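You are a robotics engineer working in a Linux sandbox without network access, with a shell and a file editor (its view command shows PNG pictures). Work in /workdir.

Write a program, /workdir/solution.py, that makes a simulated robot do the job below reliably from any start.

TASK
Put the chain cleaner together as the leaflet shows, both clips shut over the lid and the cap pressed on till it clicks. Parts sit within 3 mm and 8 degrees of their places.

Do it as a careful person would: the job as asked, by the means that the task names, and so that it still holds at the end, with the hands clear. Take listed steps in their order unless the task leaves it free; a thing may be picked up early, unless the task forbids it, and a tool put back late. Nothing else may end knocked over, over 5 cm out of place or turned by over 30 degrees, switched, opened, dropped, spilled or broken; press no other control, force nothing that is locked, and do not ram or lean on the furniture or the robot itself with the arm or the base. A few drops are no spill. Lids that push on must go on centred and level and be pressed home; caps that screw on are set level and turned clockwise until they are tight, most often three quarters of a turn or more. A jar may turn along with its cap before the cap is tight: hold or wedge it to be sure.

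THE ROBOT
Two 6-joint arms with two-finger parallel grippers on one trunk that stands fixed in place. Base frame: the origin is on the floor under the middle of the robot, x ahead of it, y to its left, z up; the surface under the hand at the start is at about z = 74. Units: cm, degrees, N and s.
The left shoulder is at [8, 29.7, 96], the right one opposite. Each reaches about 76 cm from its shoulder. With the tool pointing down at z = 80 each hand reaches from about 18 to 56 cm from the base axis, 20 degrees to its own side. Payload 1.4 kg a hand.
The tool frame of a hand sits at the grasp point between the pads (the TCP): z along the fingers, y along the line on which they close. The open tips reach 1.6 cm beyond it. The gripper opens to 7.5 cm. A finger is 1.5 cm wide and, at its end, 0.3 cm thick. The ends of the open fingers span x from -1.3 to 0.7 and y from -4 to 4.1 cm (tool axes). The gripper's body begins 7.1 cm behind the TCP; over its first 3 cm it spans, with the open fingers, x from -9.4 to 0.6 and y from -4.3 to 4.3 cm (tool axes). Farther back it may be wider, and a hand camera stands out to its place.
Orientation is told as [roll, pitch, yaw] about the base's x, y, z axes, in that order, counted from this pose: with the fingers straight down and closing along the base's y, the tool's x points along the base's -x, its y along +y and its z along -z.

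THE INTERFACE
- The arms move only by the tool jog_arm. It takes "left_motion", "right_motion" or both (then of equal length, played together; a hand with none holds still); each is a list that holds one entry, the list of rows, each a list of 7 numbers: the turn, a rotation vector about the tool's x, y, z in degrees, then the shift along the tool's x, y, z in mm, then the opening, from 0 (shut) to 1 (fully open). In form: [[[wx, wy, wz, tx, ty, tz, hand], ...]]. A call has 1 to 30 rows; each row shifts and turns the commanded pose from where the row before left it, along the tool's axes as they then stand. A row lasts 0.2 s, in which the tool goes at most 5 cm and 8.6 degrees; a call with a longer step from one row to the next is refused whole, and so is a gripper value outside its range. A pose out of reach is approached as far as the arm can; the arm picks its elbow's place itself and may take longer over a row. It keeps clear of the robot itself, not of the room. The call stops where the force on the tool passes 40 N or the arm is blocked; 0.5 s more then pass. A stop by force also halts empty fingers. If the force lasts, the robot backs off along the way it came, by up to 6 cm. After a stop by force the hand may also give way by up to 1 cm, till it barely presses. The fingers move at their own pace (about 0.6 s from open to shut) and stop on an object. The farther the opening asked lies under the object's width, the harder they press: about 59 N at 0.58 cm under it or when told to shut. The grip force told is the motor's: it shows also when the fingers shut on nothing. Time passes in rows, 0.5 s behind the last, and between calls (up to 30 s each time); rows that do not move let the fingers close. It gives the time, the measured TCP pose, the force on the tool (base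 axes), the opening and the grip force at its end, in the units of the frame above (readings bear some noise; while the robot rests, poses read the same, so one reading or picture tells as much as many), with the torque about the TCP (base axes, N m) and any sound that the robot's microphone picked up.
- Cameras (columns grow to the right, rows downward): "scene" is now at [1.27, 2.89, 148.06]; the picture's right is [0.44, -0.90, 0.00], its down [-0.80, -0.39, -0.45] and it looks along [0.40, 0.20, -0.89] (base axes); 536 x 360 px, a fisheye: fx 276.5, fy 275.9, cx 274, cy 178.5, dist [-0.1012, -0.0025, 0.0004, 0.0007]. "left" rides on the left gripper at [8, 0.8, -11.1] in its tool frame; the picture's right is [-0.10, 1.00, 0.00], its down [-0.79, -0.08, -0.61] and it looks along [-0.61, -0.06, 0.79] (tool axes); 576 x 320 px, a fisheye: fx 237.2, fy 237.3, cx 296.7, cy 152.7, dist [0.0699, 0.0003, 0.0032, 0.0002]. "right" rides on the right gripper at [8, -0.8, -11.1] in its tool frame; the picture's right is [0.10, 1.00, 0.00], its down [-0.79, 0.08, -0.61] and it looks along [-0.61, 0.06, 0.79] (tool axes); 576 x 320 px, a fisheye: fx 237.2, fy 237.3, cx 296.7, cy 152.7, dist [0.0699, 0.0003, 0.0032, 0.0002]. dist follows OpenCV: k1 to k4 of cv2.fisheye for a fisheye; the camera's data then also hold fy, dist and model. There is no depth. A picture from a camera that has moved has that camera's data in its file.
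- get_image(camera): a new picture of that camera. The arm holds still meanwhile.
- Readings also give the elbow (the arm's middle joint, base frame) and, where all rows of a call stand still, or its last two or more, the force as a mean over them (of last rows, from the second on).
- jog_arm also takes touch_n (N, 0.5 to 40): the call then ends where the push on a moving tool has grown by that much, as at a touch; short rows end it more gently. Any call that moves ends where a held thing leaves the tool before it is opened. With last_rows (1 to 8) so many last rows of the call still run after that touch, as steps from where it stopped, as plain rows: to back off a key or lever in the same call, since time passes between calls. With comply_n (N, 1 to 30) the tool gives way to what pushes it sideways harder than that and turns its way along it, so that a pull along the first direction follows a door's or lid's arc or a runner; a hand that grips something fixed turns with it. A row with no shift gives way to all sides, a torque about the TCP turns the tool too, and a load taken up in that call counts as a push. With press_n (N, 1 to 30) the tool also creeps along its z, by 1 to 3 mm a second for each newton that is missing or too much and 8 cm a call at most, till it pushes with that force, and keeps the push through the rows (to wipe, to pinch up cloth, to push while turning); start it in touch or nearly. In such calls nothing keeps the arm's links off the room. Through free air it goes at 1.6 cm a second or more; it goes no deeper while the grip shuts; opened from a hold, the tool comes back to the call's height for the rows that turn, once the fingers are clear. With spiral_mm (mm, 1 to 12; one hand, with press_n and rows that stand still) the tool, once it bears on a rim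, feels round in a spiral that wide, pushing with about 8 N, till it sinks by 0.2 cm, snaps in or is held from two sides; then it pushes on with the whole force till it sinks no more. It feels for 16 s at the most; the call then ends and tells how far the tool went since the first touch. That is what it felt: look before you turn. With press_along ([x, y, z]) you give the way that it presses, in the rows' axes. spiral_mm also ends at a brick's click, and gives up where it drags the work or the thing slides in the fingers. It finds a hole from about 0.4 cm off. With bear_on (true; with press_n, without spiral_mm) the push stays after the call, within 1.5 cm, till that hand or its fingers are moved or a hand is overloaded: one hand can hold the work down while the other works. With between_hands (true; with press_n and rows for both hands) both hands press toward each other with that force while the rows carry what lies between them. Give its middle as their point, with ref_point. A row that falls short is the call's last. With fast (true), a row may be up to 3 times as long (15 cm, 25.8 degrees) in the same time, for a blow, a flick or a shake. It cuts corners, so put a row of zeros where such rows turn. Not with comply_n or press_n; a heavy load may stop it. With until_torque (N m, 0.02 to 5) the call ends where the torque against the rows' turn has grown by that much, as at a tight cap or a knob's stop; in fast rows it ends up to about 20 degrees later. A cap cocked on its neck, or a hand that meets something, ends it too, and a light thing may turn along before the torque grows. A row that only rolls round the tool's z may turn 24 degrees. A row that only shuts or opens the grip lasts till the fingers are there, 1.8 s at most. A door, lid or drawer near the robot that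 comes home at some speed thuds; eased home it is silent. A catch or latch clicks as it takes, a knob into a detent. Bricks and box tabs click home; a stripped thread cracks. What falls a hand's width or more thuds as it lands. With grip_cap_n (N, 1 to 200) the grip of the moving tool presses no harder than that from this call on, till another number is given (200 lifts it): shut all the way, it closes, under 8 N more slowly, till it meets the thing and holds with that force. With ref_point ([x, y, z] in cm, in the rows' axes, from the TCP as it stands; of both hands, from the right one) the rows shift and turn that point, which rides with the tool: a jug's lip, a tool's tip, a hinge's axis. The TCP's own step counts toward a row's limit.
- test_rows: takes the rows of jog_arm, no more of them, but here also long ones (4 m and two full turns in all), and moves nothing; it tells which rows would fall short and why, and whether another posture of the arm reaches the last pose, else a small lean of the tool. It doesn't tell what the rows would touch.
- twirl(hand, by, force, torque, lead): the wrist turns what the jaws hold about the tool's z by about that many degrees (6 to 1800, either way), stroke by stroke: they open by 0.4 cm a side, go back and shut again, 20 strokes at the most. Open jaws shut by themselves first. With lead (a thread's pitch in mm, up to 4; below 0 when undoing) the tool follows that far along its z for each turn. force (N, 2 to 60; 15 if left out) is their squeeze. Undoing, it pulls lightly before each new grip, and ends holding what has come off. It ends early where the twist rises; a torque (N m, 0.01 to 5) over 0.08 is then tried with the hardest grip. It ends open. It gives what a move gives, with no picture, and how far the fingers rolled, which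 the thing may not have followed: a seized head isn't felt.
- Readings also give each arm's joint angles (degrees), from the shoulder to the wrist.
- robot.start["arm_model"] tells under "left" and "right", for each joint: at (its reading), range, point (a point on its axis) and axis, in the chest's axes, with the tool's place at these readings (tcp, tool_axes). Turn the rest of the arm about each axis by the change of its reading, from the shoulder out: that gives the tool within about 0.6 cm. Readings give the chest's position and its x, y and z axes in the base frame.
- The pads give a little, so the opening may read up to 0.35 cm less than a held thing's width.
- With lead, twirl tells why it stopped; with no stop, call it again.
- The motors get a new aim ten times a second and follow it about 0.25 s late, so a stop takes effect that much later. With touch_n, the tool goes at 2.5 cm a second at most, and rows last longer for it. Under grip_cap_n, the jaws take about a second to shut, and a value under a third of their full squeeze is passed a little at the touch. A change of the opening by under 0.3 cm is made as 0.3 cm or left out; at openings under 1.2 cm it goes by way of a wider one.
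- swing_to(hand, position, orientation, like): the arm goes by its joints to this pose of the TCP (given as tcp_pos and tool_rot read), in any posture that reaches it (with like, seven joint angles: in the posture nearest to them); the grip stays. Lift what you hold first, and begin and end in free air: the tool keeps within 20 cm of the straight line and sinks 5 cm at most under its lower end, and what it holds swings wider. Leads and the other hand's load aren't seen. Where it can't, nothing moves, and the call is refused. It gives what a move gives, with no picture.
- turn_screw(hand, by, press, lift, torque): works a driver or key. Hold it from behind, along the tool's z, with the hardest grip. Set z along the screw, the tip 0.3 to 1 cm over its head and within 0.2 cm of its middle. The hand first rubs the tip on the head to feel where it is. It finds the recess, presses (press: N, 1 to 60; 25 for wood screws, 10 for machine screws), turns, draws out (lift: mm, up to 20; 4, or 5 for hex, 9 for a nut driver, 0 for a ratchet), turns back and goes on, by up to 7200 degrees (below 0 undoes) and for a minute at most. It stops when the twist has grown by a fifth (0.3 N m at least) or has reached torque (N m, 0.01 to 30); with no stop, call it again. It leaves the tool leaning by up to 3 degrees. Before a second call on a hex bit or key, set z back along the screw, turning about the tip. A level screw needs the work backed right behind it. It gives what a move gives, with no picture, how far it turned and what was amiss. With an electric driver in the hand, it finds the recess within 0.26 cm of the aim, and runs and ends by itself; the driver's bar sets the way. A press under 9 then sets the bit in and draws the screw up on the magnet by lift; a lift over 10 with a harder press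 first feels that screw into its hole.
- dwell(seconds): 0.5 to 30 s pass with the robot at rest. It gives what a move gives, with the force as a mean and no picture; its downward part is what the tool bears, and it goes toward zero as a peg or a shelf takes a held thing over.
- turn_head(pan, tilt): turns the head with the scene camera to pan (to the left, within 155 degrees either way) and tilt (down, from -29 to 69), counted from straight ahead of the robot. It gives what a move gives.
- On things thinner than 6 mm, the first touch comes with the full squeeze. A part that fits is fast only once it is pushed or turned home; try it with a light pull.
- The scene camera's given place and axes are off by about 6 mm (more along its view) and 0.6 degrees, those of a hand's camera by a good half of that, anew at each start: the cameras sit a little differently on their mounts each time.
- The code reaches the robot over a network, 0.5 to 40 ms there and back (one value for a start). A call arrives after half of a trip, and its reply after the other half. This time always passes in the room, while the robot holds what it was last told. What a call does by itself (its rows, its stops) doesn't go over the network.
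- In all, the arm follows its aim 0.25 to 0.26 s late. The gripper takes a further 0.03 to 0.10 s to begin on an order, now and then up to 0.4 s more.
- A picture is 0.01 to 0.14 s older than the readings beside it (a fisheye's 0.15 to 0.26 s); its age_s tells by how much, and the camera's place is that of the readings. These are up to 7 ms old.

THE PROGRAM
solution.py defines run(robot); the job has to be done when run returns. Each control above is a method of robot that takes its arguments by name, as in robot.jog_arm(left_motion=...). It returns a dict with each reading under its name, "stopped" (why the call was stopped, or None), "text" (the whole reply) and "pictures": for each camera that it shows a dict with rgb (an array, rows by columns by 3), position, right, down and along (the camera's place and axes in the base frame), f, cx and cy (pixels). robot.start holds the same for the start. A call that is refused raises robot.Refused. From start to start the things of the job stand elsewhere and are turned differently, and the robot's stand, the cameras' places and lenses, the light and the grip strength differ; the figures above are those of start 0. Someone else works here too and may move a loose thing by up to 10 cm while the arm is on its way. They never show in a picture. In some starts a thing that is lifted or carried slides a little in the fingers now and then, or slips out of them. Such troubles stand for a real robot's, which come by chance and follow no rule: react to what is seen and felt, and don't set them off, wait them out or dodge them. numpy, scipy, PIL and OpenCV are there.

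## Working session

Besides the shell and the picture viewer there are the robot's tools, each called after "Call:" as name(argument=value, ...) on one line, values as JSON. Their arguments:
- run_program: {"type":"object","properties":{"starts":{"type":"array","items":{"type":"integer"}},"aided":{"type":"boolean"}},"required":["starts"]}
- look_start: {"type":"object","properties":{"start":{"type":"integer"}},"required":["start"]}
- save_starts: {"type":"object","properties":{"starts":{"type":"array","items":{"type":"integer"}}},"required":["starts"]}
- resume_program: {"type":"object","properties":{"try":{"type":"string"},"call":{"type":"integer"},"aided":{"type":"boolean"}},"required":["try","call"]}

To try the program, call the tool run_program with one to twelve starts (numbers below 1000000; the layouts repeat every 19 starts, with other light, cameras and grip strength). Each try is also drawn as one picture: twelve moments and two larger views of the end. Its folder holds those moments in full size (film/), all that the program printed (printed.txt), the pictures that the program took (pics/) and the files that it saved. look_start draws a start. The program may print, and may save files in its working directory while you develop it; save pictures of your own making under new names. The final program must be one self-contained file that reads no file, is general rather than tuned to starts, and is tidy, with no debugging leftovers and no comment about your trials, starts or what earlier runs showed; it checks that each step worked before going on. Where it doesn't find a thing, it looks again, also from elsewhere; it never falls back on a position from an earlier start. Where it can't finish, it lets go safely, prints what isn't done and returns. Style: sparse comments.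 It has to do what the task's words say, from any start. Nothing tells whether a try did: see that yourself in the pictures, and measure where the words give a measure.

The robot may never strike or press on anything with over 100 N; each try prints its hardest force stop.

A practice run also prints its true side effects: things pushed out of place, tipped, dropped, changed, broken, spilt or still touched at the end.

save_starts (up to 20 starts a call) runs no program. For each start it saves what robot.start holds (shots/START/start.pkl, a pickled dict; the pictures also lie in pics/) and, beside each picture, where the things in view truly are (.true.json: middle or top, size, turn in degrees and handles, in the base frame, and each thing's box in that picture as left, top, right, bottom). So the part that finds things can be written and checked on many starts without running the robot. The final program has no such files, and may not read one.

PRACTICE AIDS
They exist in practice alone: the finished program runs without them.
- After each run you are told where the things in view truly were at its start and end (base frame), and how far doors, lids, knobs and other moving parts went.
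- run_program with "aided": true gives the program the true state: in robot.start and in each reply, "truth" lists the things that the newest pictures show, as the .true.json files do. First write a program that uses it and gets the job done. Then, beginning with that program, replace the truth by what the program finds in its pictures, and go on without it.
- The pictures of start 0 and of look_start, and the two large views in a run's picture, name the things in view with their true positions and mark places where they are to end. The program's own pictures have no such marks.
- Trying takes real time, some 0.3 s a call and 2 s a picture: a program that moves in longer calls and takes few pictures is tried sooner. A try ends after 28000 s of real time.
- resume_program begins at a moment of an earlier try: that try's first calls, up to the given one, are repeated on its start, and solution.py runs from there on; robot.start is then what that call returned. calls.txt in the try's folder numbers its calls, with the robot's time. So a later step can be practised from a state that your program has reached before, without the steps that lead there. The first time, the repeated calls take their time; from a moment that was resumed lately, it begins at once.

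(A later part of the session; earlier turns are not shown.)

```bash
cd /workdir && cat src/i_find.py src/j_plan.py
```

```text
# ---------------------------------------------------------------- finding things

CELLS = np.moveaxis(np.mgrid[10:90.0, -50:70.0], 0, 2)
CELLS = np.dstack([CELLS, np.full(CELLS.shape[:2], TABLE)])
SURE = {"paddle": 1.15}


def in_reach(p):
    return (p[..., 0] > 17) & (p[..., 0] < 84) & (p[..., 1] > -38) & (p[..., 1] < 58)


class Finder:
    """Searches pictures for the things, and maps what else stands on the table."""

    def __init__(self, world):
        self.world = world
        self.bare = np.zeros(CELLS.shape[:2], bool)
        self.seen, self.paper = self.bare.copy(), self.bare.copy()
        self.eye = self.room = None

    def covered(self, eye, bodies):
        rays = (CELLS - eye).reshape(-1, 3)
        hidden = sum(np.isfinite(solid.hit(apply(inv(T), eye), rays @ T[:3, :3])) for _, solid, T, _ in bodies)
        return ndimage.binary_dilation(hidden.reshape(self.bare.shape) > 0, np.ones((3, 3)), 2)

    def map(self, picture):
        camera = self.world.camera(picture)[0]
        uv = picture.project(apply(inv(camera), CELLS))
        free = picture.shows(uv, 6) & (unit(CELLS - camera[:3, 3])[..., 2] < -0.5)
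        free &= ~self.covered(camera[:3, 3], self.world.bodies())
        self.bare |= free & (sample(picture.likeness("table"), uv) > 0.5)
        if picture.camera == "scene":
            self.eye = camera[:3, 3]
            self.seen |= free
            self.paper |= free & (sample(picture.likeness("paper"), uv) > 0.5)
        self.build()

    def explain(self, name):
        self.seen &= ~self.covered(self.eye, [b for b in self.world.bodies() if b[0] == name])
        self.build()

    def build(self):
        """Large white patches are upright sheets; whatever else is not table counts as low."""
        clutter = ndimage.binary_opening(self.seen & ~self.bare, np.ones((2, 2)))
        sheets = ndimage.label(ndimage.binary_closing(self.paper & ~self.bare, iterations=3) & clutter)[0]
        large = np.bincount(sheets.ravel())[sheets] * (sheets > 0) > 130
        tall = ndimage.binary_dilation(ndimage.binary_fill_holes(large), iterations=3, mask=clutter)
        self.room = [ndimage.distance_transform_edt(~m) - ndimage.distance_transform_edt(m) for m in (clutter, tall)]

    def clearance(self, p):
        """Distance of points from the clutter."""
        at = (p[:, :2] - CELLS[0, 0, :2])[:, ::-1]
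        low, tall = (sample(np.float32(room), at) for room in self.room)
        return np.minimum(np.maximum(low, p[:, 2] - TABLE - 4.2), np.maximum(tall + 0.15 * (p[:, 2] - TABLE), p[:, 2] - TABLE - 28))

    def blind_spots(self):
        """Places all over the table, beginning with those where most is unexplained."""
        table = ndimage.binary_closing(self.bare, iterations=5) & in_reach(CELLS)
        doubt, spots = ndimage.gaussian_filter(np.float32(table & ~self.bare), 3) + 1e-3 * table, []
        while doubt.max() > 5e-4 and len(spots) < 10:
            spots.append(CELLS[np.unravel_index(doubt.argmax(), doubt.shape)])
            doubt[np.linalg.norm(CELLS - spots[-1], axis=2) < 14] = 0
        return spots

    def seeds(self, picture, camera, thing, rest, others, count):
        """Places on the table where a patch of the thing's colour lies."""
        solid = thing.solids[0][0]
        centre = apply(rest, solid.centre)
        uv = np.moveaxis(np.mgrid[:picture.size[1], :picture.size[0]][::-1], 0, 2)[::2, ::2]
        spots = on_plane(camera, picture.ray(uv), TABLE + centre[2])
        usable = in_reach(spots) & picture.shows(uv)
        if not usable.any():
            return []
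        size = min(solid.radius, 0.4 * solid.radius + 0.6) * picture.focal[0] / (camera[2, 3] - TABLE) / 1.3
        like, wood = picture.likeness(solid.colour), picture.likeness("wood")
        response = cv2.GaussianBlur(like, (0, 0), 0.5 * size) * cv2.GaussianBlur(wood, (0, 0), 2 * size + 1)
        response = response[::2, ::2] * usable
        peaks = (response == ndimage.maximum_filter(response, 2 * int(0.6 * size + 1) + 1)) & (response > 0.05)
        spots = spots[peaks][np.argsort(-response[peaks])]
        for _, other, T, _ in others:
            spots = spots[~(other.hit(apply(inv(T), camera[:3, 3]), (spots - camera[:3, 3]) @ T[:3, :3]) < 1.1)]
        return spots[:count]

    def rate(self, picture, camera, thing, T, others, window):
        """Score of a pose on the table, and the pose slid to where it fits best."""
        mine = [(None, solid, T @ local, None) for solid, local in thing.solids]
        centre = apply(T, mine[0][1].centre)
        scale = picture.focal[0] / np.linalg.norm(centre - camera[:3, 3])
        score, offset, share = self.world.match(picture, camera, mine, others, window * scale, on_wood=True)
        moved = on_plane(camera, picture.ray(picture.project(apply(inv(camera), centre)) + offset), centre[2])
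        return score * min(1.0, 0.3 + share), shift(*(moved - centre)) @ T

    def settle(self, picture, camera, thing, T, others, period):
        """The best few turns and shifts of a pose on the table, with their scores."""
        def turned(T, angle, window):
            return self.rate(picture, camera, thing, shift(*T[:3, 3]) @ turn(z=angle) @ shift(*-T[:3, 3]) @ T, others, window)

        tries = [turned(T, a, 0.4 + 0.5 * thing.solids[0][0].radius) for a in np.arange(0, max(min(period, 180), 1), 22.5)]
        scores = np.array([score for score, _ in tries])
        peaks = (scores >= np.maximum(np.roll(scores, 1), np.roll(scores, -1))) & (scores > max(0.2, 0.88 * scores.max()))
        out = []
        for i in np.flatnonzero(peaks)[:3]:
            for flip in (0, 180) if period == 360 else (0,):
                best = turned(tries[i][1], flip, 1.0)
                for angle in (10, 5, 2.5) if period else ():
                    best = max([best] + [turned(best[1], a, 0.5) for a in (-angle, angle)], key=lambda t: t[0])
                out.append(best)
        return out

    def search(self, picture, name, count=4):
        """Poses on the table at which the picture may show the thing, best first."""
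        thing, camera = self.world.things[name], self.world.camera(picture)[0]
        others = [b for b in self.world.bodies() if b[0] != name and self.world.root(b[0]) != name]
        found = []
        rest, period = shift(z=thing.rest), PERIOD.get(thing.kind, 180)
        for spot in self.seeds(picture, camera, thing, rest, others, count):
            if all(np.linalg.norm(spot[:2] - T[:2, 3]) > 0.8 * thing.solids[0][0].radius for _, T in found):
                found += self.settle(picture, camera, thing, shift(*spot[:2], TABLE) @ rest, others, period)
        return sorted(found, key=lambda t: -t[0])

    def identify(self, picture, name):
        """Takes the thing into the world if a hand's picture shows it beyond doubt."""
        world, thing = self.world, self.world.things[name]
        before, best = (world.x.copy(), world.P.copy(), thing.parent, thing.T), (SURE.get(thing.kind, 1.35),)
        for score, T in self.search(picture, name)[:4]:
            if score > 0.42 and np.linalg.norm(T[:3, 3] - picture.given[:3, 3]) < 46:
                world.put(name, None, T, spread(2, 2, 0.01, 0.1, 0.1, 6))
                x, P, share = world.fit(picture, [name], slide=False)
                others = [b for b in world.bodies(x) if b[0] != name and world.root(b[0]) != name]
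                quality = (share[name] or 0) + self.rate(picture, world.camera(picture, x)[0], thing, world.frame(name, x)[0], others, 0)[0]
                say("      identify", name, T[:2, 3], round(yaw_of(T)), round(score, 2), round(quality, 2))  #D
                if quality > best[0]:
                    best = quality, T, x, P
        world.x, world.P, thing.parent, thing.T = before
        if len(best) > 1:
            thing.parent, thing.T = None, best[1]
            world.accept(*best[2:])
            self.explain(name)
        return len(best) > 1


# ---------------------------------------------------------------- planning

AROUND = range(0, 360, 15)
# Ways to grip: point in the thing, how far the tips go past it, width, turns of the tool, cost.
# The first one, with its first turn, is the grip for fitting the part.
WHEEL_GRIPS = [((0, 0, 1.25), 0.4, 1.8, (0,), 0), ((0, 0, 0.1), 0.6, 3.3, (90, 270), 1)]
GRIPS = {
    "tub": [((-2.7, 0, 4.2), 0.6, 4.4, (0, 180), 0), ((3.6, 0, 4.3), 0.6, 4.4, (0, 180), 1.5)],
    "magnet": [((0, 0, 1.75), 0.45, 1.6, (270,), 0)],
    "sponge": [((0, 0, 4.7), 0.5, 3.6, (0,), 0), ((0, 0, 4.2), 0.6, 2.0, (90,), 0.3)],
    "brush": WHEEL_GRIPS,
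    "paddle": WHEEL_GRIPS,
    "handle": [((0, -0.5, 1.1), 0.7, 2.1, (270, 90), 0)],
    "lid": [((-1.5, 0, 2.0), 0.6, 4.4, (0,), 0), ((0, 0, 3.4), 0.4, 1.3, AROUND[:12], 1.5)],
    "cap": [((0, 0, 0.75), 0.45, 2.1, (0,), 0)],
}
FITTING_TILTS = {"magnet": (-8, 0), "handle": (-10, -3), "sponge": (0, 15), "lid": (0, 12), "cap": (0, 15)}
TILTS = (0, 15, 30, 40, 48, 56, 64, -15)
LENS = (8.4, 0, -12)
BALLS = np.array([[*LENS, 2.4], [3.5, 0, -12, 2.2], [-4.4, 0, -9.5, 5.2], [-4.4, 0, -15, 4.2]])
FINGER_BALLS = np.array([[0, 0.2, 0.9, 0.9], [-0.9, 0.4, -1, 1.6], [-1.2, 1.1, -4.3, 2.2], [-4, 0.9, -3.8, 2.0], [-8, 1.2, -5.2, 2.1]])


def grasp(point, depth, yaw, tilt):
    return shift(*point) @ turn(z=yaw) @ turn(y=-tilt) @ pose(DOWN) @ shift(z=depth - 1.6)


def symmetries(kind):
    turns = [turn(z=a) for a in {0: AROUND, 180: (0, 180), 360: (0,)}[PERIOD.get(kind, 180)]]
    return [S @ turn(y=-a) for S in turns for a in TILTS] if kind in REST else turns


def other(hand):
    return HANDS[hand == "left"]


def home(q):
    return np.r_[min(q[0], 50), PARK[1:5], q[5]]


class Pick:
    def __init__(self, cost, hand, symmetry, grip, width):
        self.cost, self.hand, self.symmetry, self.grip, self.width = cost, hand, symmetry, grip, width
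        self.opening = min(OPEN, width + 1.7)


class Planner:
    def __init__(self, rig, finder):
        self.rig, self.world, self.finder = rig, rig.world, finder
        self.random = np.random.default_rng(0)
        self.fingers = [MODELS[name][0].cloud for name in ("finger+", "finger-")]

    def obstacles(self, *without):
        return [b for b in self.world.bodies() if b[0] not in HANDS + without and self.world.root(b[0]) not in without]

    @staticmethod
    def distance(p, obstacles):
        d = np.full(len(p), 9.0)
        for _, solid, T, _ in obstacles:
            near = np.linalg.norm(p - apply(T, solid.centre), axis=1) < solid.radius + 7
            if near.any():
                d[near] = np.minimum(d[near], solid.distance(apply(inv(T), p[near])))
        return d

    def balls(self, hand, q, width):
        """The arm and hand as spheres: centres and radii."""
        _, joints, T = self.rig.arms[hand].kin.chain(q)
        own = np.concatenate([BALLS] + [(FINGER_BALLS + (0, width / 2, 0, 0)) * (1, s, 1, 1) for s in (-1, 1)])
        links = np.concatenate([np.linspace(a, b, 6)[1:] for a, b in zip(joints[1:5], joints[2:])])
        return apply(self.world.base(hand)[0], np.r_[apply(T, own[:, :3]), links]), np.r_[own[:, 3], np.full(len(links), 4.2)]

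    def present(self, hand):
        return self.balls(hand, self.rig.joints(hand), self.rig.arms[hand].width)

    @staticmethod
    def apart(a, b):
        return (np.linalg.norm(a[0][:, None] - b[0], axis=2) - a[1][:, None] - b[1]).min()

    def near_body(self, hand, q):
        centres, radii = self.balls(hand, q, OPEN)
        return q[2] > 142 or q[0] > 70 or (centres[:14, 0] - radii[:14]).min() < 17

    def strain(self, hand, T, margin=2.0):
        """Joint angles for a pose and a cost that grows toward the joints' limits, or None."""
        q = self.rig.solve(hand, T, margin)
        if q is None:
            return None
        kin = self.rig.arms[hand].kin
        room = np.r_[np.minimum(q - kin.low, kin.high - q), q[2] - 25, 150 - q[2], 75 - q[0]].clip(0)
        return q, np.exp(-room / 8).sum() + (abs(q[4] - 90) / 70) ** 2 + (q[5] / 170) ** 2

    def hand_cost(self, hand, T, opening, obstacles, near_body=np.inf):
        """Cost of bringing the hand down to a pose; infinite where it would not fit."""
        found = self.strain(hand, T)
        if found is None or self.rig.solve(hand, shift(z=4) @ T) is None:
            return np.inf
        tips = np.concatenate([apply(T @ shift(y=s * opening / 2), cloud) for s, cloud in zip((1, -1), self.fingers)])
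        centres, radii = (np.delete(v, np.s_[4:14], 0) for v in self.balls(hand, found[0], opening))
        fine = min(self.distance(tips + (0, 0, up), obstacles).min() for up in (0, 2))
        coarse = (np.minimum(self.distance(centres, obstacles), centres[:, 2] - TABLE) - radii).min()
        clutter = min(self.finder.clearance(tips).min(), (self.finder.clearance(centres) - radii).min())
        if fine < 0.3 or coarse < 0.2 or tips[:, 2].min() < TABLE + 0.1 or clutter < -2.5:
            return np.inf
        return (found[1] + (tilt_of(T) / 45) ** 2 + 1.5 * max(0, 1.2 - fine) + max(0, 1.5 - coarse)
                + 1.2 * max(0, 1.5 - clutter) + (near_body if self.near_body(hand, found[0]) else 0))

    def permitted(self, hand, T, opening):
        ends = [self.rig.solve(hand, shift(z=up) @ T, -2) for up in (4, -0.3)]
        if ends[0] is None or ends[1] is None:
            return False
        path = self.rig.joint_path(hand, [home(ends[0])] + ends)
        return not any(self.near_body(hand, q) for q in ends) or self.rig.hindrance(hand, path, opening) in (None, "arm")

    def picks(self, name, hand, fitting, count=1, at=None):
        """Ways to take a thing, best first."""
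        thing = self.world.things[name]
        at, obstacles, out = self.world.pose(name) if at is None else at, self.obstacles(name), []
        for i, (point, depth, width, yaws, cost) in enumerate(GRIPS[thing.kind][:1 if fitting else None]):
            rolls = thing.kind in REST
            tilts = FITTING_TILTS.get(thing.kind, (0,)) if fitting or (rolls and i == 0) else TILTS
            for symmetry in [np.eye(4)] if rolls and i else symmetries(thing.kind):
                for yaw in yaws[:1 if fitting else None]:
                    for k, tilt in enumerate(tilts):
                        T = at @ symmetry @ grasp(point, depth, yaw, tilt)
                        low = apply(T, np.array([[0.55, 0, 1.6], [-0.55, 0, 1.6]]))[:, 2].min()
                        T = shift(z=max(0, TABLE + 0.28 - low)) @ T
                        pick = Pick(cost + 0.4 * k * fitting, hand, symmetry, inv(at @ symmetry) @ T, width)
                        pick.cost += self.hand_cost(hand, T, pick.opening, obstacles, np.inf if fitting else 1.5)
                        out.append(pick)
        out = sorted((p for p in out if p.cost < np.inf), key=lambda p: p.cost)[:40]
        return list(islice((p for p in out if self.permitted(hand, at @ p.symmetry @ p.grip, p.opening)), count))

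    def work_zone(self, tub):
        """Points on the table that the tub, its handle and the fingers around them need."""
        zone = np.r_[np.mgrid[-8:9:2, -5:6:2].reshape(2, -1).T, np.mgrid[-6:-1:2, -12:-5:2].reshape(2, -1).T, [[6, -7], [8, -7]]]
        return apply(tub, np.c_[zone, np.full(len(zone), 0.8)])

    def in_the_way(self, tub):
        zone = self.work_zone(tub)
        return [name for name, thing in self.world.things.items() if name != "tub" and thing.T is not None and thing.parent is None
                and self.distance(zone, [b for b in self.obstacles() if b[0] == name]).min() < 1.6]

    def work_cost(self, tub):
        """How awkward it is to fit the parts with the tub in this pose."""
        offset = tub[:2, 3] - self.rig.arms["left"].kin.foot
        radius, azimuth = np.linalg.norm(offset), np.degrees(np.arctan2(offset[1], offset[0]))
        room = self.finder.clearance(self.work_zone(tub)).min()
        return (((radius - 31) / 6) ** 2 + ((azimuth + 24) / 16) ** 2 + (wrap(yaw_of(tub) - azimuth) / 12) ** 2
                + 4 * max(0, 2 - room) + 3 * max(0, 32.5 - tub[0, 3]))

    def work_pose(self):
        foot = self.rig.arms["left"].kin.foot
        poses = [shift(*foot, TABLE) @ turn(z=a) @ shift(x=r) for a in range(-44, 5, 4) for r in np.arange(27, 40, 1.5)]
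        poses = sorted(poses, key=self.work_cost)[:60]
        return min(poses, key=lambda T: self.work_cost(T) + 1.5 * len(self.in_the_way(T)))

    def spots(self, name, tub):
        """Free places on the table near the left arm, best first: cost and pose."""
        thing, obstacles, out = self.world.things[name], self.obstacles(name), []
        zone, cloud = self.work_zone(tub), thing.cloud()[::3]
        foot = self.rig.arms["left"].kin.foot
        for x, y in np.mgrid[24:56:2.5, -14:52:2.5].reshape(2, -1).T:
            radius = np.linalg.norm((x, y) - foot)
            for yaw in range(0, min(PERIOD.get(thing.kind, 180), 360) or 1, 30) if 24 < radius < 49 else ():
                T = thing.on_table(x, y, yaw)
                p = apply(T, cloud)
                room = min(self.finder.clearance(p * (1, 1, 0)).min() - 1, np.linalg.norm(p[:, None, :2] - zone[:, :2], axis=2).min() - 0.5)
                if room > 1.5:
                    room = min(room, self.distance(p, obstacles).min())
                if room > 1.5:
                    out.append((((radius - 36) / 11) ** 2 + 0.5 * max(0, 4.5 - room), T))
        return sorted(out, key=lambda t: t[0])

    def transfer(self, name, goals, then_fit):
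        """The best way to carry a thing to one of the goals: a pick, and the pose in which it is put down."""
        thing, obstacles = self.world.things[name], self.obstacles(name)
        picks = sorted((p for hand in HANDS for p in self.picks(name, hand, False, 8)), key=lambda p: p.cost)
        turns = np.arange(0, 360, PERIOD.get(thing.kind, 180) or 30)
        best = (np.inf, None, None)
        for cost, goal in goals:
            if not picks or cost + picks[0].cost > best[0]:
                break
            ways = []
            for pick in picks:
                for T in (goal @ turn(z=a) @ pick.symmetry for a in turns):
                    found = self.strain(pick.hand, T @ pick.grip)
                    if found is not None:
                        ways.append((pick.cost + found[1], pick, T))
            for _, pick, T in sorted(ways, key=lambda w: w[0])[:3]:
                total = cost + pick.cost + 0.7 * self.hand_cost(pick.hand, T @ pick.grip, pick.opening, obstacles)
                if total < best[0] and then_fit:
                    total += min([p.cost for p in self.picks(name, "left", True, at=goal)] + [8])
                if total < best[0]:
                    best = total, pick, T
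        return best

    def room(self, centres, radii, obstacles):
        free = np.minimum(self.distance(centres, obstacles), self.finder.clearance(centres))
        return (np.minimum(free, centres[:, 2] - TABLE) - radii).min()

    def view(self, hand, target, wish, opening=OPEN, keep_clear=(), blockers=(), aside=0):
        """Joint angles from which the hand's camera sees a point well. wish gives the cost of a direction."""
        mount, obstacles, now = self.world.mounts[hand], self.obstacles(), self.rig.joints(hand)
        low, high = np.array([(19, -360, 17, -100, 12, -aside), (36, 720, 88, 100, 22, aside)])

        def judge(choice):
            distance, azimuth, elevation, roll, above, beside = choice
            sight = turn(z=azimuth) @ turn(y=elevation - 90) @ turn(z=roll) @ pose(DOWN)
            eye = shift(*target) @ sight @ shift(z=-distance)
            found = self.strain(hand, eye @ turn(x=beside) @ turn(y=above) @ shift(*-mount[:3, 3]), 4)
            if found is None:
                return np.inf, None, choice
            (q, cost), eye = found, eye[:3, 3]
            balls = self.balls(hand, q, opening)
            fault = max(0, 3.3 - self.room(*balls, obstacles)) + 3 * self.near_body(hand, q)
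            fault += max([0] + [2.6 - self.apart(balls, b) for b in keep_clear])
            fault += sum(3 * (solid.hit(apply(inv(T), eye), (target - eye)[None] @ T[:3, :3])[0] < 1) for _, solid, T, _ in blockers)
            cost += distance / 6 + wish(sight[:3, 2]) + np.abs(q - now).sum() / 400 + (beside / 60) ** 2
            return cost + 4 * fault, q if fault < 0.6 else None, choice

        found = [judge(self.random.uniform(low, high)) for _ in range(500)]
        for size in (1, 1, 0.6, 0.6, 0.3, 0.3) if keep_clear else (0.6,):
            found = sorted(found, key=lambda t: t[0])[:10]
            found += [judge(np.clip(self.random.normal(choice, size * np.array([3, 20, 8, 20, 3, 12])), low, high))
                      for _, _, choice in found for _ in range(12)]
        say("      view", min(found, key=lambda t: t[0])) if keep_clear else 0  #D
        return min([t[:2] for t in found if t[1] is not None] + [(np.inf, None)], key=lambda t: t[0])

    def route(self, hand, goal, opening, shun):
        """A joint path to the goal that keeps clear of the table's things, and its distance from the other arm."""
        rig, start = self.rig, self.rig.joints(hand)
        kin, obstacles, width = rig.arms[hand].kin, self.obstacles(hand), rig.arms[hand].width if opening is None else opening
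        held = [apply(thing.T, thing.cloud()[::4]) for thing in self.world.things.values() if thing.parent == hand]
        base, partner = self.world.base(hand)[0], self.present(other(hand))

        def room(q):
            centres, radii = self.balls(hand, q, width)
            for cloud in held:
                centres, radii = np.r_[centres, apply(base @ kin.forward(q), cloud)], np.r_[radii, np.zeros(len(cloud))]
            return self.room(centres, radii, obstacles), self.apart((centres, radii), partner)

        def raised(q, height):
            T = base @ kin.forward(q)
            up = rig.solve(hand, shift(z=max(0, TABLE + height - T[2, 3])) @ T)
            return [] if up is None or T[2, 3] > TABLE + height - 1 else [up]

        ends, best = (room(start)[0], room(goal)[0]), (-np.inf,)
        for vias in ([], raised(start, 12) + raised(goal, 12), raised(start, 18) + raised(goal, 18),
                     raised(start, 14) + [home(start)] + raised(goal, 14), raised(start, 14) + [home(goal)] + raised(goal, 14),
                     raised(start, 14) + [home(start), home(goal)] + raised(goal, 14), [home(start), home(goal)]):
            path = rig.joint_path(hand, vias + [goal])
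            gone = np.r_[0, np.cumsum(np.linalg.norm(np.diff([kin.forward(q)[:3, 3] for q in path], axis=0), axis=1))]
            needed = np.minimum(3.0, np.minimum(ends[0] + 0.3 * gone, ends[1] + 0.3 * (gone[-1] - gone)) - 0.4)
            free, apart = np.array([room(q) for q in path]).T
            worth, apart = min(0, (free - needed).min()), apart.min()
            if worth > best[0] and (apart < 8 or any(self.near_body(hand, q) for q in path)):
                hindrance = rig.hindrance(hand, path, width)
                worth, apart = worth - 50 * (hindrance not in (None, "arm")), min(apart, -5) if hindrance == "arm" else apart
            worth += shun * min(0, apart - 1.8)
            if worth > best[0]:
                best = worth, path, apart
            if worth == 0:
                break
        say("      route", hand, round(best[0], 1), len(best[1]), round(best[2], 1)) if best[0] < 0 else 0  #D
        return best[1:]
```

```bash
cd /workdir && cat src/k_hands.py src/m_job.py
```

```text
# ---------------------------------------------------------------- handling things

SQUEEZE = {"sponge": 12, "cap": 18, "handle": 40, "magnet": 45}
NUDGED = spread(0.25, 0.25, 0.005, 0.05, 0.05, 2)
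GRIPPED = spread(0.08, 0.015, 0.08, 0.6, 1.5, 0.6)
SLID = spread(0.12, 0, 0.12, 0, 2.5, 0)
SUBSETS = [[j for j in range(6) if n >> j & 1] for n in range(1, 64)]


class Hands:
    def __init__(self, robot):
        self.rig = Rig(robot)
        self.world, self.things = self.rig.world, self.rig.world.things
        self.finder = Finder(self.world)
        self.planner = Planner(self.rig, self.finder)

    def held(self, hand):
        return next((name for name, thing in self.things.items() if thing.parent == hand), None)

    def unsettle(self, name, scale=1.0):
        """Allows for a thing having moved, in the ways that it can."""
        thing = self.things[name]
        if thing.parent in HANDS:
            self.world.loosen(name, scale * SLID, thing.pads)
        elif thing.parent is None:
            self.world.loosen(name, scale * NUDGED, pose(thing.T[:3, :3].T))
        else:
            self.world.loosen(name, scale * spread(0.1, 0.1, 0.12, 2, 2, 2))

    def see(self, hand, *names):
        """Takes a picture and updates the things from it. Tells for each whether it was there (None: out of view)."""
        world, names = self.world, [name for name in names if self.things[name].T is not None]
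        self.picture = picture = self.rig.look(hand)
        x, P, share = world.fit(picture, [hand] + names)
        for name in names:
            parent = self.things[name].parent
            if share[name] is not None and (parent == hand or parent not in HANDS and share[name] < 0.55):
                before = world.P.copy()
                self.unsettle(name, 3)
                again = world.fit(picture, [hand] + names)
                if (again[2][name] or 0) > share[name] + 0.1:
                    say("      MOVED", name, round(share[name], 2))  #D
                    x, P, share = again
                else:
                    world.P = before
        there = {name: None if share[name] is None else bool(share[name] > 0.28) for name in names}
        if False in there.values():
            x, P, _ = world.fit(picture, [hand] + [name for name in names if there[name]])
        world.accept(x, P)
        report(self, hand, share)  #D
        return there

    def travel(self, hand, goal, opening=None):
        """Goes to joint angles or a pose by a clear way; an idle other arm makes room."""
        q = goal if goal.ndim == 1 else self.rig.solve(hand, goal)
        if q is None:
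            raise Failed(f"the {hand} hand cannot reach there")
        idle = self.held(other(hand)) is None and np.abs(self.rig.joints(other(hand)) - PARK).max() > 5
        path, apart = self.planner.route(hand, q, opening, 0.1 if idle else 1)
        if apart < 1.8 and idle:
            self.rig.follow(other(hand), self.planner.route(other(hand), PARK, None, 1)[0])
            path = self.planner.route(hand, q, opening, 1)[0]
        self.rig.follow(hand, path, opening)

    def park(self, hand):
        if np.abs(self.rig.joints(hand) - PARK).max() > 5:
            self.rig.follow(hand, self.planner.route(hand, PARK, None, 1)[0])

    def lift(self, hand, height):
        """Raises the hand, drawing it in where it is at the end of its reach."""
        T = self.world.pose(hand)
        inward = unit(self.rig.arms[hand].kin.foot - T[:2, 3])
        goals = [shift(*inward * d, height) @ T for d in (0, 0.5, 1.5, 3, -2)]
        self.rig.line(hand, [next((G for G in goals if self.rig.solve(hand, G) is not None), goals[0])])

    def miss(self, hand, local, goal, tolerance, arc):
        """Error of a frame on the tool from its goal and what each joint does to it, both in tolerances.
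        With arc, it is the error that would remain after the shoulder alone has set the height."""
        T, axes = self.world.pose(hand) @ local, np.kron(np.eye(2), goal[:3, :3].T)
        error = axes @ np.r_[goal[:3, 3] - T[:3, 3], rotvec(goal[:3, :3] @ T[:3, :3].T)]
        J = axes @ self.rig.arms[hand].kin.jacobian(self.rig.joints(hand), apply(inv(self.world.base(hand)[0]), T[:3, 3]))
        M = np.eye(6)
        M[:2, 2] = -arc * J[:2, 1] / J[2, 1]
        return M @ error / tolerance, M @ J / tolerance[:, None]

    def steer(self, hand, local, goal, tolerance, arc=False, tries=8):
        """Joints stop with some scatter, so few are moved at a time, again and again till the error is small."""
        for n in range(tries):
            error, J = self.miss(hand, local, goal, tolerance, arc)
            say("        steer", error) if VERBOSE else 0  #D
            if np.abs(error).max() < 1:
                return n
            best = (-np.inf, None)
            for joints in SUBSETS:
                A, step = J[:, joints], np.zeros(6)
                step[joints] = np.linalg.solve(A.T @ A + 0.05 * np.eye(len(joints)), A.T @ error)
                rest, scatter = np.abs(error - J @ step), np.sqrt((A * A).sum(1) * 0.16 ** 2 + 0.02)
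                chance = np.log(special.ndtr((1 - rest) / scatter) - special.ndtr((-1 - rest) / scatter) + 1e-12).sum()
                best = max(best, (chance - 0.1 * rest @ rest, step), key=lambda t: t[0])
            self.rig.follow(hand, [self.rig.joints(hand) + best[1].clip(-2.5, 2.5)], least=0.02)
        return tries

    def confirm(self, hand, name):
        """Makes sure that a loose thing still lies where it was."""
        before = self.world.pose(name)
        near = [n for n, t in self.things.items() if n != name and t.T is not None and t.parent is None
                and np.linalg.norm(t.T[:2, 3] - before[:2, 3]) < (24 if n == "tub" else 12)]
        for n in near + [name]:
            self.unsettle(n, 0.1)
        for n, there in self.see(hand, name, *near).items():
            if there is False and not self.finder.identify(self.picture, n):
                self.lose(n)
        if self.things[name].T is None:
            raise Failed(f"the {name} is not where it was")
        moved = inv(before) @ self.world.pose(name)
        if np.linalg.norm(moved[:2, 3]) > 2 or abs(wrap(yaw_of(moved))) * (PERIOD.get(self.things[name].kind, 1) > 0) > 20:
            raise Failed(f"the {name} has moved")

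    def lose(self, name):
        thing = self.things[name]
        say("    LOST", name)  #D
        if thing.T is not None:
            thing.last = self.world.pose(name)[:3, 3]
        thing.T = thing.parent = None

    def take(self, name, pick):
        hand, rig, world, thing = pick.hand, self.rig, self.world, self.things[name]

        def goal(up=0.0):
            return shift(z=up) @ world.pose(name) @ pick.symmetry @ pick.grip

        self.travel(hand, goal(4), pick.opening)
        self.confirm(hand, name)
        rig.line(hand, [goal(1.8)])
        self.confirm(hand, name)
        self.steer(hand, np.eye(4), goal(1.8), spread(0.25, 0.2, 0.4, 2.5, 3, 3), tries=3)
        rig.line(hand, [goal()])
        self.confirm(hand, name)
        self.steer(hand, shift(z=1.1), goal() @ shift(z=1.1), spread(0.13, 0.12, 0.11, 1.2, 2, 2), tries=6)
        rig.grip(hand, 0, SQUEEZE.get(thing.kind, 22))
        width = rig.arms[hand].width
        say("    took", name, "width", width, rig.reply[hand + "_grasp_force"])  #D
        if not -(2 if name == "sponge" else 0.55) < width - pick.width < 0.35:
            rig.grip(hand, pick.opening)
            self.unsettle(name, 2)
            raise Failed(f"the {name} is not in the fingers")
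        world.hand_over(name, hand, pick.symmetry)
        thing.pads, thing.width = pick.grip @ shift(z=1.1), pick.width
        pads = thing.T @ thing.pads
        squared = pose(rot(np.cross(pads[:3, 1], (0, 1, 0))) @ pads[:3, :3], pads[:3, 3] * (1, 0, 1))
        world.put(name, hand, squared @ inv(thing.pads), np.zeros(6))
        world.loosen(name, GRIPPED, thing.pads)
        if name == "sponge":
            thing.shape(sponge_model(**{"xy"[int(abs(pick.grip[1, 1]) > 0.7)]: width / 2 + 0.02}))
        self.see(hand, name)
        self.lift(hand, 3)
        self.check_grip(hand, name)

    def let_go(self, hand, name, gap):
        """Opens the fingers till they are clear of a thing by the gap."""
        thing = self.things[name]
        thing.shape(MODELS[thing.kind]) if name == "sponge" else None
        self.rig.grip(hand, min(OPEN, thing.width + 2 * gap))

    def check_grip(self, hand, name, *others):
        self.unsettle(name, 0.07)
        there = self.see(hand, name, *others)
        if self.rig.arms[hand].width < 0.6:
            raise Failed(f"the {name} has slipped")
        return there

    def put_down(self, hand, name, goal):
        rig, world, thing = self.rig, self.world, self.things[name]
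        self.travel(hand, shift(z=3) @ goal @ inv(thing.T))
        self.check_grip(hand, name)
        rig.line(hand, [shift(z=0.7) @ goal @ inv(thing.T)])
        self.steer(hand, thing.T, shift(z=0.5) @ goal, spread(0.4, 0.4, 0.3, 1.5, 1.5, 3), tries=4)
        rig.line(hand, [shift(z=TABLE - 0.12 - apply(world.pose(name), thing.cloud())[:, 2].min()) @ world.pose(hand)], free=False)
        T = world.pose(name)
        self.let_go(hand, name, 0.75)
        world.put(name, None, thing.on_table(*T[:2, 3], yaw_of(T)), 2 * NUDGED)
        self.lift(hand, 4)
        self.confirm(hand, name)


# ---------------------------------------------------------------- the job

class Seat:
    """A part's place, how far above it the part meets a rim, and the play that it has there."""

    def __init__(self, place, entry, play, turns, tip=(0, 0, 0), lean=(0, 0), short=0.0, above=((0.2, 0, 0.5),)):
        self.place, self.entry, self.play, self.short, self.above = shift(*place), entry, np.array(play), short, above
        self.tip, self.lean = shift(*tip), turn(*lean)
        self.tolerance = spread(*0.75 * self.play, 0.12, *turns)


def wheel_seat(x):
    return Seat((x, 0, 4.1), 1.1, (0.12, 0.05), (1.2, 8, 1.5))


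SEATS = {
    "magnet": Seat((*CUP, 0.3), 1.1, (0.055, 0.055), (2, 2, 10)),
    "sponge": Seat((6.11, 0, 0.3), 3.3, (0.11, 0.12), (1.2, 1.2, 1.5), short=0.45, above=((-0.25, 0, 1.8), (-0.25, 0, 0.5))),
    "brush 1": wheel_seat(NOTCHES[0]),
    "paddle": wheel_seat(NOTCHES[1]),
    "brush 2": wheel_seat(NOTCHES[2]),
    "handle": Seat((SLOT, -6.75, 0), 2.4, (0.06, 0.07), (1.5, 1.5, 2), tip=(0, 4.3, 0)),
    "lid": Seat((0, 0, 4.1), 0.7, (0.07, 0.06), (0.8, 0.5, 0.35)),
    "cap": Seat((0, 0, 2.8), 0.87, (0.055, 0.055), (1.5, 1.5, 15)),
}
OFFSETS = np.moveaxis(np.mgrid[-0.25:0.255:0.01, -0.25:0.255:0.01], 0, 2)
HEAD_VIEWS = ((35, 55), (-18, 55), (10, 55))
GAP = 0.25
SLIM = 1.5


class Job(Hands):
    def __init__(self, robot):
        super().__init__(robot)
        self.site = None

    def unknown(self):
        return [name for name, thing in self.things.items() if thing.T is None]

    def scan(self, views=HEAD_VIEWS):
        """Maps the table with the head camera. Gives, for each missing thing, places where it may be."""
        hints = []
        for hand in HANDS:
            self.park(hand)
        for pan, tilt in views:
            self.rig.turn_head(pan, tilt)
            picture = self.rig.look("scene")
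            self.finder.map(picture)
            for name in self.unknown():
                hints += [(score, name, T[:3, 3]) for score, T in self.finder.search(picture, name, 6) if score > 0.3]
        return [hint[1:] for hint in sorted(hints, key=lambda h: (h[1] != "tub", -h[0]))]

    def inspect(self, point, hands=HANDS, wish=lambda d: 1.5 * (1 + d[2])):
        """Looks at a place from near by, and takes in whatever missing thing shows there."""
        views = [(*self.planner.view(hand, point, wish), hand) for hand in hands]
        cost, q, hand = min(views, key=lambda v: v[0])
        if q is None:
            return
        self.travel(hand, q, OPEN)
        loose = [name for name, thing in self.things.items() if thing.T is not None and thing.parent is None]
        there = self.see(hand, *loose)
        for name in self.unknown():
            self.finder.identify(self.picture, name)
        self.finder.map(self.picture)

    def search(self, *wanted):
        """Looks till the wanted things are known: where they were, where the head camera hints, then everywhere."""
        def visit(places):
            looked = []
            for name, point in places:
                if set(wanted) & set(self.unknown()) and name in self.unknown() and all(np.linalg.norm(point - p) > 5 for p in looked):
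                    looked.append(point)
                    self.inspect(np.r_[point[:2], TABLE + 1.5])

        visit([(name, self.things[name].last) for name in wanted if self.things[name].last is not None])
        for thorough in (False, True):
            missing = [name for name in wanted if name in self.unknown()]
            if missing:
                visit([hint for hint in self.scan() if hint[0] in missing])
            if missing and thorough:
                spots = self.finder.blind_spots()
                visit([(name, point) for point in spots for name in missing])

    def prepare(self):
        for hand in HANDS:
            self.rig.follow(hand, self.rig.joint_path(hand, [PARK]), OPEN)
            self.see(hand)
        for name, point in self.scan():
            if name in self.unknown() and name == "tub":
                self.inspect(point)
        self.search(*KINDS)

    def need(self, name):
        if name in self.unknown():
            self.search(name)
        if name in self.unknown():
            raise Failed(f"the {name} was not found")

    def move(self, name, goals, then_fit):
        _, pick, goal = self.planner.transfer(name, goals, then_fit)
        if pick is None:
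            raise Failed(f"the {name} is out of reach")
        say("  move", name, pick.hand, round(pick.cost, 1), goal[:2, 3], round(yaw_of(goal)))  #D
        self.take(name, pick)
        self.put_down(pick.hand, name, goal)

    def set_up_tub(self):
        """Brings the tub to where the left hand works well and the right one can watch."""
        planner = self.planner
        for _ in range(8):
            self.need("tub")
            tub, site = self.world.pose("tub"), planner.work_pose()
            placed = planner.work_cost(tub) < planner.work_cost(site) + 3
            self.site = tub if placed else site
            in_the_way = planner.in_the_way(self.site)
            if in_the_way:
                self.move(in_the_way[0], planner.spots(in_the_way[0], self.site)[:150], True)
            elif placed:
                return
            else:
                self.move("tub", [(0, site)] + [(5 + abs(a) / 60, site @ turn(z=a)) for a in (45, -45, 75, -75, 105, -105)], False)
        raise Failed("the tub could not be set up")

    def fetch(self, name):
        for hop in range(4):
            self.need(name)
            picks = self.planner.picks(name, "left", True)
            if picks and picks[0].cost < 2.5 + 2 * hop:
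                return self.take(name, picks[0])
            self.move(name, self.planner.spots(name, self.site)[:150], True)
        raise Failed(f"the {name} could not be taken")

    def watch(self, point, poses):
        """Sets the right hand's camera to see a point from the front while the left hand is at these poses."""
        front, width = self.world.pose("tub")[:3, 1], self.rig.arms["left"].width
        joints = [q for q in (self.rig.solve("left", T) for T in poses) if q is not None] + [self.rig.joints("left")]
        palm = [(None, MODELS["palm"][0], poses[0], None)]
        own = unit(point - apply(poses[0], np.array(LENS)))
        cost, q = self.planner.view("right", point, lambda d: 4 * (d @ own) ** 2 + (1 - d @ front), SLIM,
                                    [self.planner.balls("left", q, width + 1) for q in joints], palm, aside=38)
        if q is None:
            raise Failed("the right hand finds no place to watch from")
        self.travel("right", q, SLIM)

    def check_work(self, name):
        self.check_grip("left", name, "tub")
        if self.see("right", name, "tub")["tub"] is False:
            raise Failed("the tub has moved")

    def engage(self, name, mouth):
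        """Sets the part down on its opening by the shoulder alone, hop after hop, till it sinks in.
        Each miss tells where the opening is not."""
        rig, world, thing, seat = self.rig, self.world, self.things[name], SEATS[name]
        belief, rim = (1 + (OFFSETS ** 2).sum(2) / 0.1 ** 2) ** -3.0, 0.0

        def offset():
            return (inv(mouth()) @ world.pose(name) @ seat.tip)[:3, 3]

        def swung(height):
            return rig.joints("left") + np.eye(6)[1] * (height - offset()[2]) / down[2]

        for hop in range(30):
            down = rig.arms["left"].kin.jacobian(rig.joints("left"), mouth()[:3, 3])[:3, 1]
            chance = ndimage.gaussian_filter(belief, 60 * seat.play, mode="constant")
            aim = OFFSETS[np.unravel_index(chance.argmax(), chance.shape)]
            for check in range(2 if hop == 0 else 1):
                if check or hop % 2 == 0:
                    self.check_work(name)
                goal = shift(*down * GAP / down[2]) @ mouth() @ shift(*aim, rim) @ seat.lean
                n = self.steer("left", thing.T @ seat.tip, goal, seat.tolerance, arc=True)
            inside = rig.tool_at("left", swung(rim - 0.12))
            deeper = shift(*-0.08 * unit(down[:2]), -0.45) @ inside
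            rig.follow("left", [swung(rim - 0.12)] * 3 + rig.straight("left", [inside, deeper], 0.15), free=False)
            landed = offset()
            say("    HOP", name, hop, n, 10 * aim, 10 * landed)  #D
            self.unsettle("tub", 0.3)
            if landed[2] < rim - 0.2:
                self.unsettle("tub")
                self.check_work(name)
                say("    IN?", 10 * offset())  #D
                if offset()[2] < rim - 0.18:
                    return
            belief *= 1 - 0.8 * np.exp(-(((OFFSETS - landed[:2]) / seat.play) ** 2).sum(2) ** 2)
            rim += 0.5 * np.clip(landed[2] - rim, -0.05, 0.15)
            rig.follow("left", [swung(rim + GAP + 0.05)])
        raise Failed(f"the {name} does not go in")

    def insert(self, name, base):
        """Leads the held part into its place."""
        rig, world, thing, seat = self.rig, self.world, self.things[name], SEATS[name]

        def mouth():
            return world.pose(base) @ shift(z=seat.entry) @ seat.place @ seat.tip

        def tool(up, lean=seat.lean):
            return mouth() @ shift(z=up) @ lean @ inv(thing.T @ seat.tip)

        checkpoint(self, "insert")  #D
        self.travel("left", tool(seat.above[0][2] + 2.5))
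        self.unsettle(name, 0.3)
        self.unsettle("tub", 0.3)
        self.check_grip("left", name, "tub")
        self.watch(mouth()[:3, 3], [tool(0), tool(-seat.entry), tool(3)])
        self.check_work(name)
        rig.line("left", [shift(*mouth()[:3, :3] @ point) @ tool(0) for point in seat.above])
        self.engage(name, mouth)
        for push in range(6):
            left = (inv(mouth()) @ world.pose(name) @ seat.tip)[2, 3] + seat.entry - seat.short
            say("    DOWN", push, round(left, 2), rig.reply["left_ft_force"])  #D
            if left < 0.1:
                break
            rig.line("left", [tool(seat.short - seat.entry + max(left - 1.5, -0.1 - 0.15 * push), np.eye(4))], step=0.3, free=False)
            self.unsettle("tub")
            self.check_work(name)
        self.let_go("left", name, 0.45)
        world.put(name, base, seat.place, np.zeros(6))
        self.unsettle("tub", 0.5)
        self.unsettle(name)
        self.lift("left", 4)
        self.see("left", name, "tub")
        self.see("right", name, "tub")
        say("    SEATED", name, 10 * (inv(seat.place) @ thing.T)[:3, 3], np.degrees(rotvec((inv(seat.place) @ thing.T)[:3, :3])))  #D

    def fit(self, name):
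        if name not in ("cap",):
            self.set_up_tub()
        self.fetch(name)
        self.insert(name, "lid" if name == "cap" else "tub")

    def recover(self):
        for hand in HANDS:
            name = self.held(hand)
            if name:
                self.rig.grip(hand, OPEN)
                self.lose(name)
            if self.world.pose(hand)[2, 3] < TABLE + 10:
                self.lift(hand, 4)

    def attempt(self, step, *arguments, tries=4):
        for n in range(tries):
            try:
                say("STEP", step.__name__, arguments, n)  #D
                checkpoint(self)  #D
                return step(*arguments)
            except Failed as reason:
                say("  FAILED", reason)  #D
                checkpoint(self, "failed")  #D
                if n == tries - 1:
                    raise
                self.recover()
```

```bash
cd /workdir && cat dev.py exp.py exp_r.py res.sh build.sh show.py ed.py; ls runs
```

```text
import pickle as _pk, time as _time, traceback as _tb
LOG = []
_f = None
def say(*a):
    global _f
    if _f is None: _f = open('log.txt', 'w')
    np.set_printoptions(precision=1, suppress=True, linewidth=200)
    print(*a, file=_f); _f.flush()
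def _snap(w):
    return dict(x=w.x.copy(), P=w.P.astype(np.float32), arms={h: (a.q.copy(), a.aim.copy(), a.width) for h, a in w.arms.items()},
                things={n: (t.parent, None if t.T is None else t.T.copy()) for n, t in w.things.items()}, clips=dict(w.clips), wood=dict(w.wood), mounts=dict(w.mounts))
class Spy:
    def __init__(s, r): s.r = r; s.start = r.start; s.Refused = r.Refused; s.n = 0; s.truth = r.start.get('truth'); s.rig = None
    def __getattr__(s, k):
        def call(**kw):
            rep = getattr(s.r, k)(**kw); s.n += 1
            if k == 'get_image':
                s.truth = rep.get('truth'); s.last = len(LOG)
                LOG.append(('pic', kw['camera'], rep['pictures'][kw['camera']], _snap(s.rig.world), s.truth, s.n))
            elif k != 'test_rows':
                extra = [l for l in rep['text'].split('\n') if not l.startswith(('left_', 'right_', 'time', 'chest', 'head')) and 'joints allow' not in l]
                if rep['stopped'] or any(extra): say('   [%d] %s' % (s.n, k), rep['stopped'], ' | '.join(extra)[:300])
                LOG.append(('go', k, {a: b for a, b in rep.items() if a not in ('pictures', 'truth', 'text')}, {h: a.aim.copy() for h, a in s.rig.arms.items()}, s.n))
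            return rep
        return call
_TR = {'cleaner tub': 'tub', 'round magnet': 'magnet', 'sponge': 'sponge', 'brush': 'brush', 'paddle': 'paddle', 'cleaner lid': 'lid', 'black handle': 'handle', 'filler': 'cap'}
VERBOSE = False
def true_things(lay):
    out = {}; b = 0
    for t in lay or []:
        for k, v in _TR.items():
            if k in t['name']:
                if v == 'brush': b += 1; v = f'brush {b}'
                out[v] = (np.array(t['centre']), t['yaw'], t.get('tilt', 0))
    return out
_MID = {'tub': (0, -1.1, 2.4), 'magnet': (0, 0, 1.1), 'sponge': (0, 0, 2.7), 'handle': (0, 0, 1.15), 'lid': (0, 0, 1.85), 'cap': (0, 0, .65)}
def report(job, hand, share):
    w = job.world; spy = job.rig.robot; tr = true_things(spy.truth); s = f'      [{spy.n}] {hand[0]}'; E = {}
    LOG[spy.last] = LOG[spy.last][:6] + (_snap(w),)
    for n, v in share.items():
        if n in HANDS or v is None: continue
        s += f' {n} {v:.2f}'; kind = KINDS[n]; T = w.pose(n); c = apply(T, np.array(_MID.get(kind, (0, 0, 0.))))
        cand = [t for k, t in tr.items() if KINDS[k] == kind]
        if cand:
            t = min(cand, key=lambda t: np.linalg.norm(t[0] - c)); p = PERIOD.get(kind, 180); E[n] = (c - t[0], wrap(yaw_of(T) - t[1], p) if p else 0, t)
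    keys = list(E)
    if len(keys) == 2 and keys[1] == 'tub' and w.things[keys[0]].parent:
        R = w.pose('tub')[:3, :3].T; t, u = E[keys[0]][2], E['tub'][2]
        s += f' rel.err {10 * R @ (E[keys[0]][0] - E["tub"][0])} {E[keys[0]][1] - E["tub"][1]:.1f}'
        place = SEATS[keys[0]].place if keys[0] != 'cap' else SEATS['lid'].place @ SEATS['cap'].place
        s += f' true {10 * (turn(z=-u[1])[:3, :3] @ (t[0] - u[0]) + _MID["tub"] - apply(place, np.array(_MID.get(KINDS[keys[0]], (0, 0, 0.)))))} y{wrap(t[1] - u[1], 180):.0f} t{t[2]}'
    elif keys: s += f' err {10 * E[keys[0]][0]} {E[keys[0]][1]:.1f}'
    say(s)
def save(): _pk.dump(LOG, open('log.pkl', 'wb'))
def begin(robot):
    spy = Spy(robot); job = Job(spy); spy.rig = job.rig
    return job
CHECK = {}
def _plain(o, skip): return {k: v for k, v in vars(o).items() if k not in skip}
def checkpoint(job, label=''):
    spy = job.rig.robot
    if not hasattr(spy, 'n'): return
    CHECK[spy.n] = _pk.dumps(dict(world=_plain(job.world, ('arms', 'things', 'slot', 'found')), things={n: _plain(t, ('solids',)) for n, t in job.things.items()},
        arms={h: _plain(a, ()) | {'kin': vars(a.kin)} for h, a in job.rig.arms.items()}, finder=_plain(job.finder, ('world',)),
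        job=_plain(job, ('rig', 'world', 'things', 'finder', 'planner', 'picture')), still=job.rig.still))
    say(f'  <checkpoint {spy.n} {label}>'); _pk.dump(CHECK, open('check.pkl', 'wb'))
def revive(robot, run, n):
    c = _pk.loads(_pk.load(open(f'/workdir/runs/{run}/check.pkl', 'rb'))[n])
    if 'arm_model' not in robot.start:
        class R: pass
        first = _pk.load(open('/workdir/shots/0/start.pkl', 'rb')); real = robot; robot = R(); robot.start = first; robot.Refused = getattr(real, 'Refused', None)
    else: real = robot
    spy = Spy(robot); job = Job(spy); spy.rig = job.rig; spy.r = real; spy.n = n
    vars(job.world).update(c['world']); job.world.set_clips({}); vars(job.finder).update(c['finder']); vars(job).update(c['job']); job.rig.still = c['still']
    for k, v in c['things'].items():
        t = job.things[k]; vars(t).update(v)
        if t.parent in HANDS and t.width is None: t.width = c['arms'][t.parent]['width'] + .1
        if t.parent in HANDS and k == 'sponge': t.shape(sponge_model(y=c['arms'][t.parent]['width'] / 2 + .02))
    for h, v in c['arms'].items():
        a = job.rig.arms[h]; vars(a.kin).update(v.pop('kin')); vars(a).update(v)
    return job
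def run(robot):
    job=begin(robot)
    try:
        job.attempt(job.prepare)
        for name in list(SEATS)[:7]:
            job.attempt(job.fit,name,tries=2)
    except Exception: say(_tb.format_exc())
    save()
def run(robot):
    global VERBOSE; VERBOSE=False
    job=revive(robot,'017_start0',114); names=list(SEATS); i=names.index('magnet')
    try:
        job.rig.grip('left',0,45)
        if 'insert'=='insert': job.insert('magnet','lid' if 'magnet'=='cap' else 'tub'); i+=1
        for name in names[i:names.index('lid')+1]:
            job.attempt(job.fit,name,tries=1)
        checkpoint(job,'end')
    except Exception: say(_tb.format_exc())
    save()
#!/bin/bash
# res.sh run call name mode(insert|fit) last
cat > /workdir/exp_r.py <<EOT
def run(robot):
    global VERBOSE; VERBOSE=${VERB:-False}
    job=revive(robot,'$1',$2); names=list(SEATS); i=names.index('$3')
    try:
        if '$4'=='insert': job.insert('$3','lid' if '$3'=='cap' else 'tub'); i+=1
        for name in names[i:names.index('${5:-lid}')+1]:
            job.attempt(job.fit,name,tries=1)
        checkpoint(job,'end')
    except Exception: say(_tb.format_exc())
    save()
EOT
/workdir/build.sh exp_r.py
#!/bin/bash
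cd /workdir; cat src/[a-y]_*.py > core.py
if [ "$1" = final ]; then cat core.py src/z_run.py | grep -v '#D$' > solution.py; else cat core.py dev.py ${1:-exp.py} > solution.py; fi
python3 -m py_compile solution.py
from off import *
# show.py run start names scale calls...
run,n,names,sc=sys.argv[1],int(sys.argv[2]),sys.argv[3].split(','),float(sys.argv[4]); want=list(map(int,sys.argv[5:])); w=mkworld(n); ims=[]
names=[x.replace('_',' ') for x in names]; raw='raw' in names
for e in load(run,n):
    if e[0]=='pic' and e[5] in want:
        restore(w,e[6] if len(e)>6 else e[3],True); pic=w.picture(e[1],e[2]); cam=w.camera(pic)[0]; B=w.bodies()
        im=cv2.resize((255*(e[2]['rgb'][...,::-1]/255.)**0.7).astype(np.uint8),None,fx=sc,fy=sc,interpolation=cv2.INTER_CUBIC)
        for k,b in enumerate(B):
            if b[0] in names and b[1].colour and not raw:
                p,o,ol=w.visible(pic,cam,B,k)
                for u,l in zip((pic.project(apply(inv(cam)@b[2],p))+.5)*sc-.5,ol): cv2.circle(im,(int(round(u[0])),int(round(u[1]))),1 if sc>3 else 0,(0,255,0) if l else (0,200,255),-1)
        pad=int(([x[1:] for x in names if x[0]=='+']+[22])[0])
        if w.known(names[0]):
            U=pic.project(apply(inv(cam)@w.pose(names[0]),w.things[names[0]].cloud() if names[0] in w.things else box(-1,1,-2,2,0,1.6)))
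            a=(np.maximum(U.min(0)-pad,0)*sc).astype(int); b=((U.max(0)+pad)*sc).astype(int); im=im[a[1]:b[1],a[0]:b[0]]
        if im.size==0: continue
        if e[1]!='scene': im=cv2.rotate(im,cv2.ROTATE_180)
        im=np.ascontiguousarray(im); cv2.putText(im,str(e[5]),(2,12),0,.45,(0,0,255),1); ims.append(im)
H=max(i.shape[0] for i in ims); rows=[[]]
for i in ims:
    if sum(j.shape[1] for j in rows[-1])+i.shape[1]>1400 and rows[-1]: rows.append([])
    rows[-1].append(i)
rows=[np.hstack([np.pad(i,((0,max(j.shape[0] for j in r)-i.shape[0]+2),(0,2),(0,0))) for i in r]) for r in rows]; W=max(r.shape[1] for r in rows)
cv2.imwrite('tmp/s.png',np.vstack([np.pad(r,((0,0),(0,W-r.shape[1]),(0,0))) for r in rows]))
def sub(p,*pairs):
    p='/workdir/src/'+p if '/' not in p else p; s=open(p).read()
    for a,b in zip(pairs[::2],pairs[1::2]):
        assert s.count(a)==1,(p,a,s.count(a)); s=s.replace(a,b)
    open(p,'w').write(s)
002_start1
003_start0
004_start0
005_start0
005_start16
006_start0
006_start1
006_start2
006_start3
006_start4
006_start5
006_start6
006_start7
006_start8
006_start9
007_start10
007_start11
007_start12
007_start13
007_start14
007_start15
007_start16
007_start17
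007_start18
008_start0
008_start16
008_start3
008_start5
009_start0
010_start0
011_start0
011_start6
012_start0
012_start6
013_start0
013_start13
013_start17
013_start6
014_start2
014_start9
015_start0
016_start0
017_start0
018_start0
019_start0
020_start0
021_start0
022_start0
```

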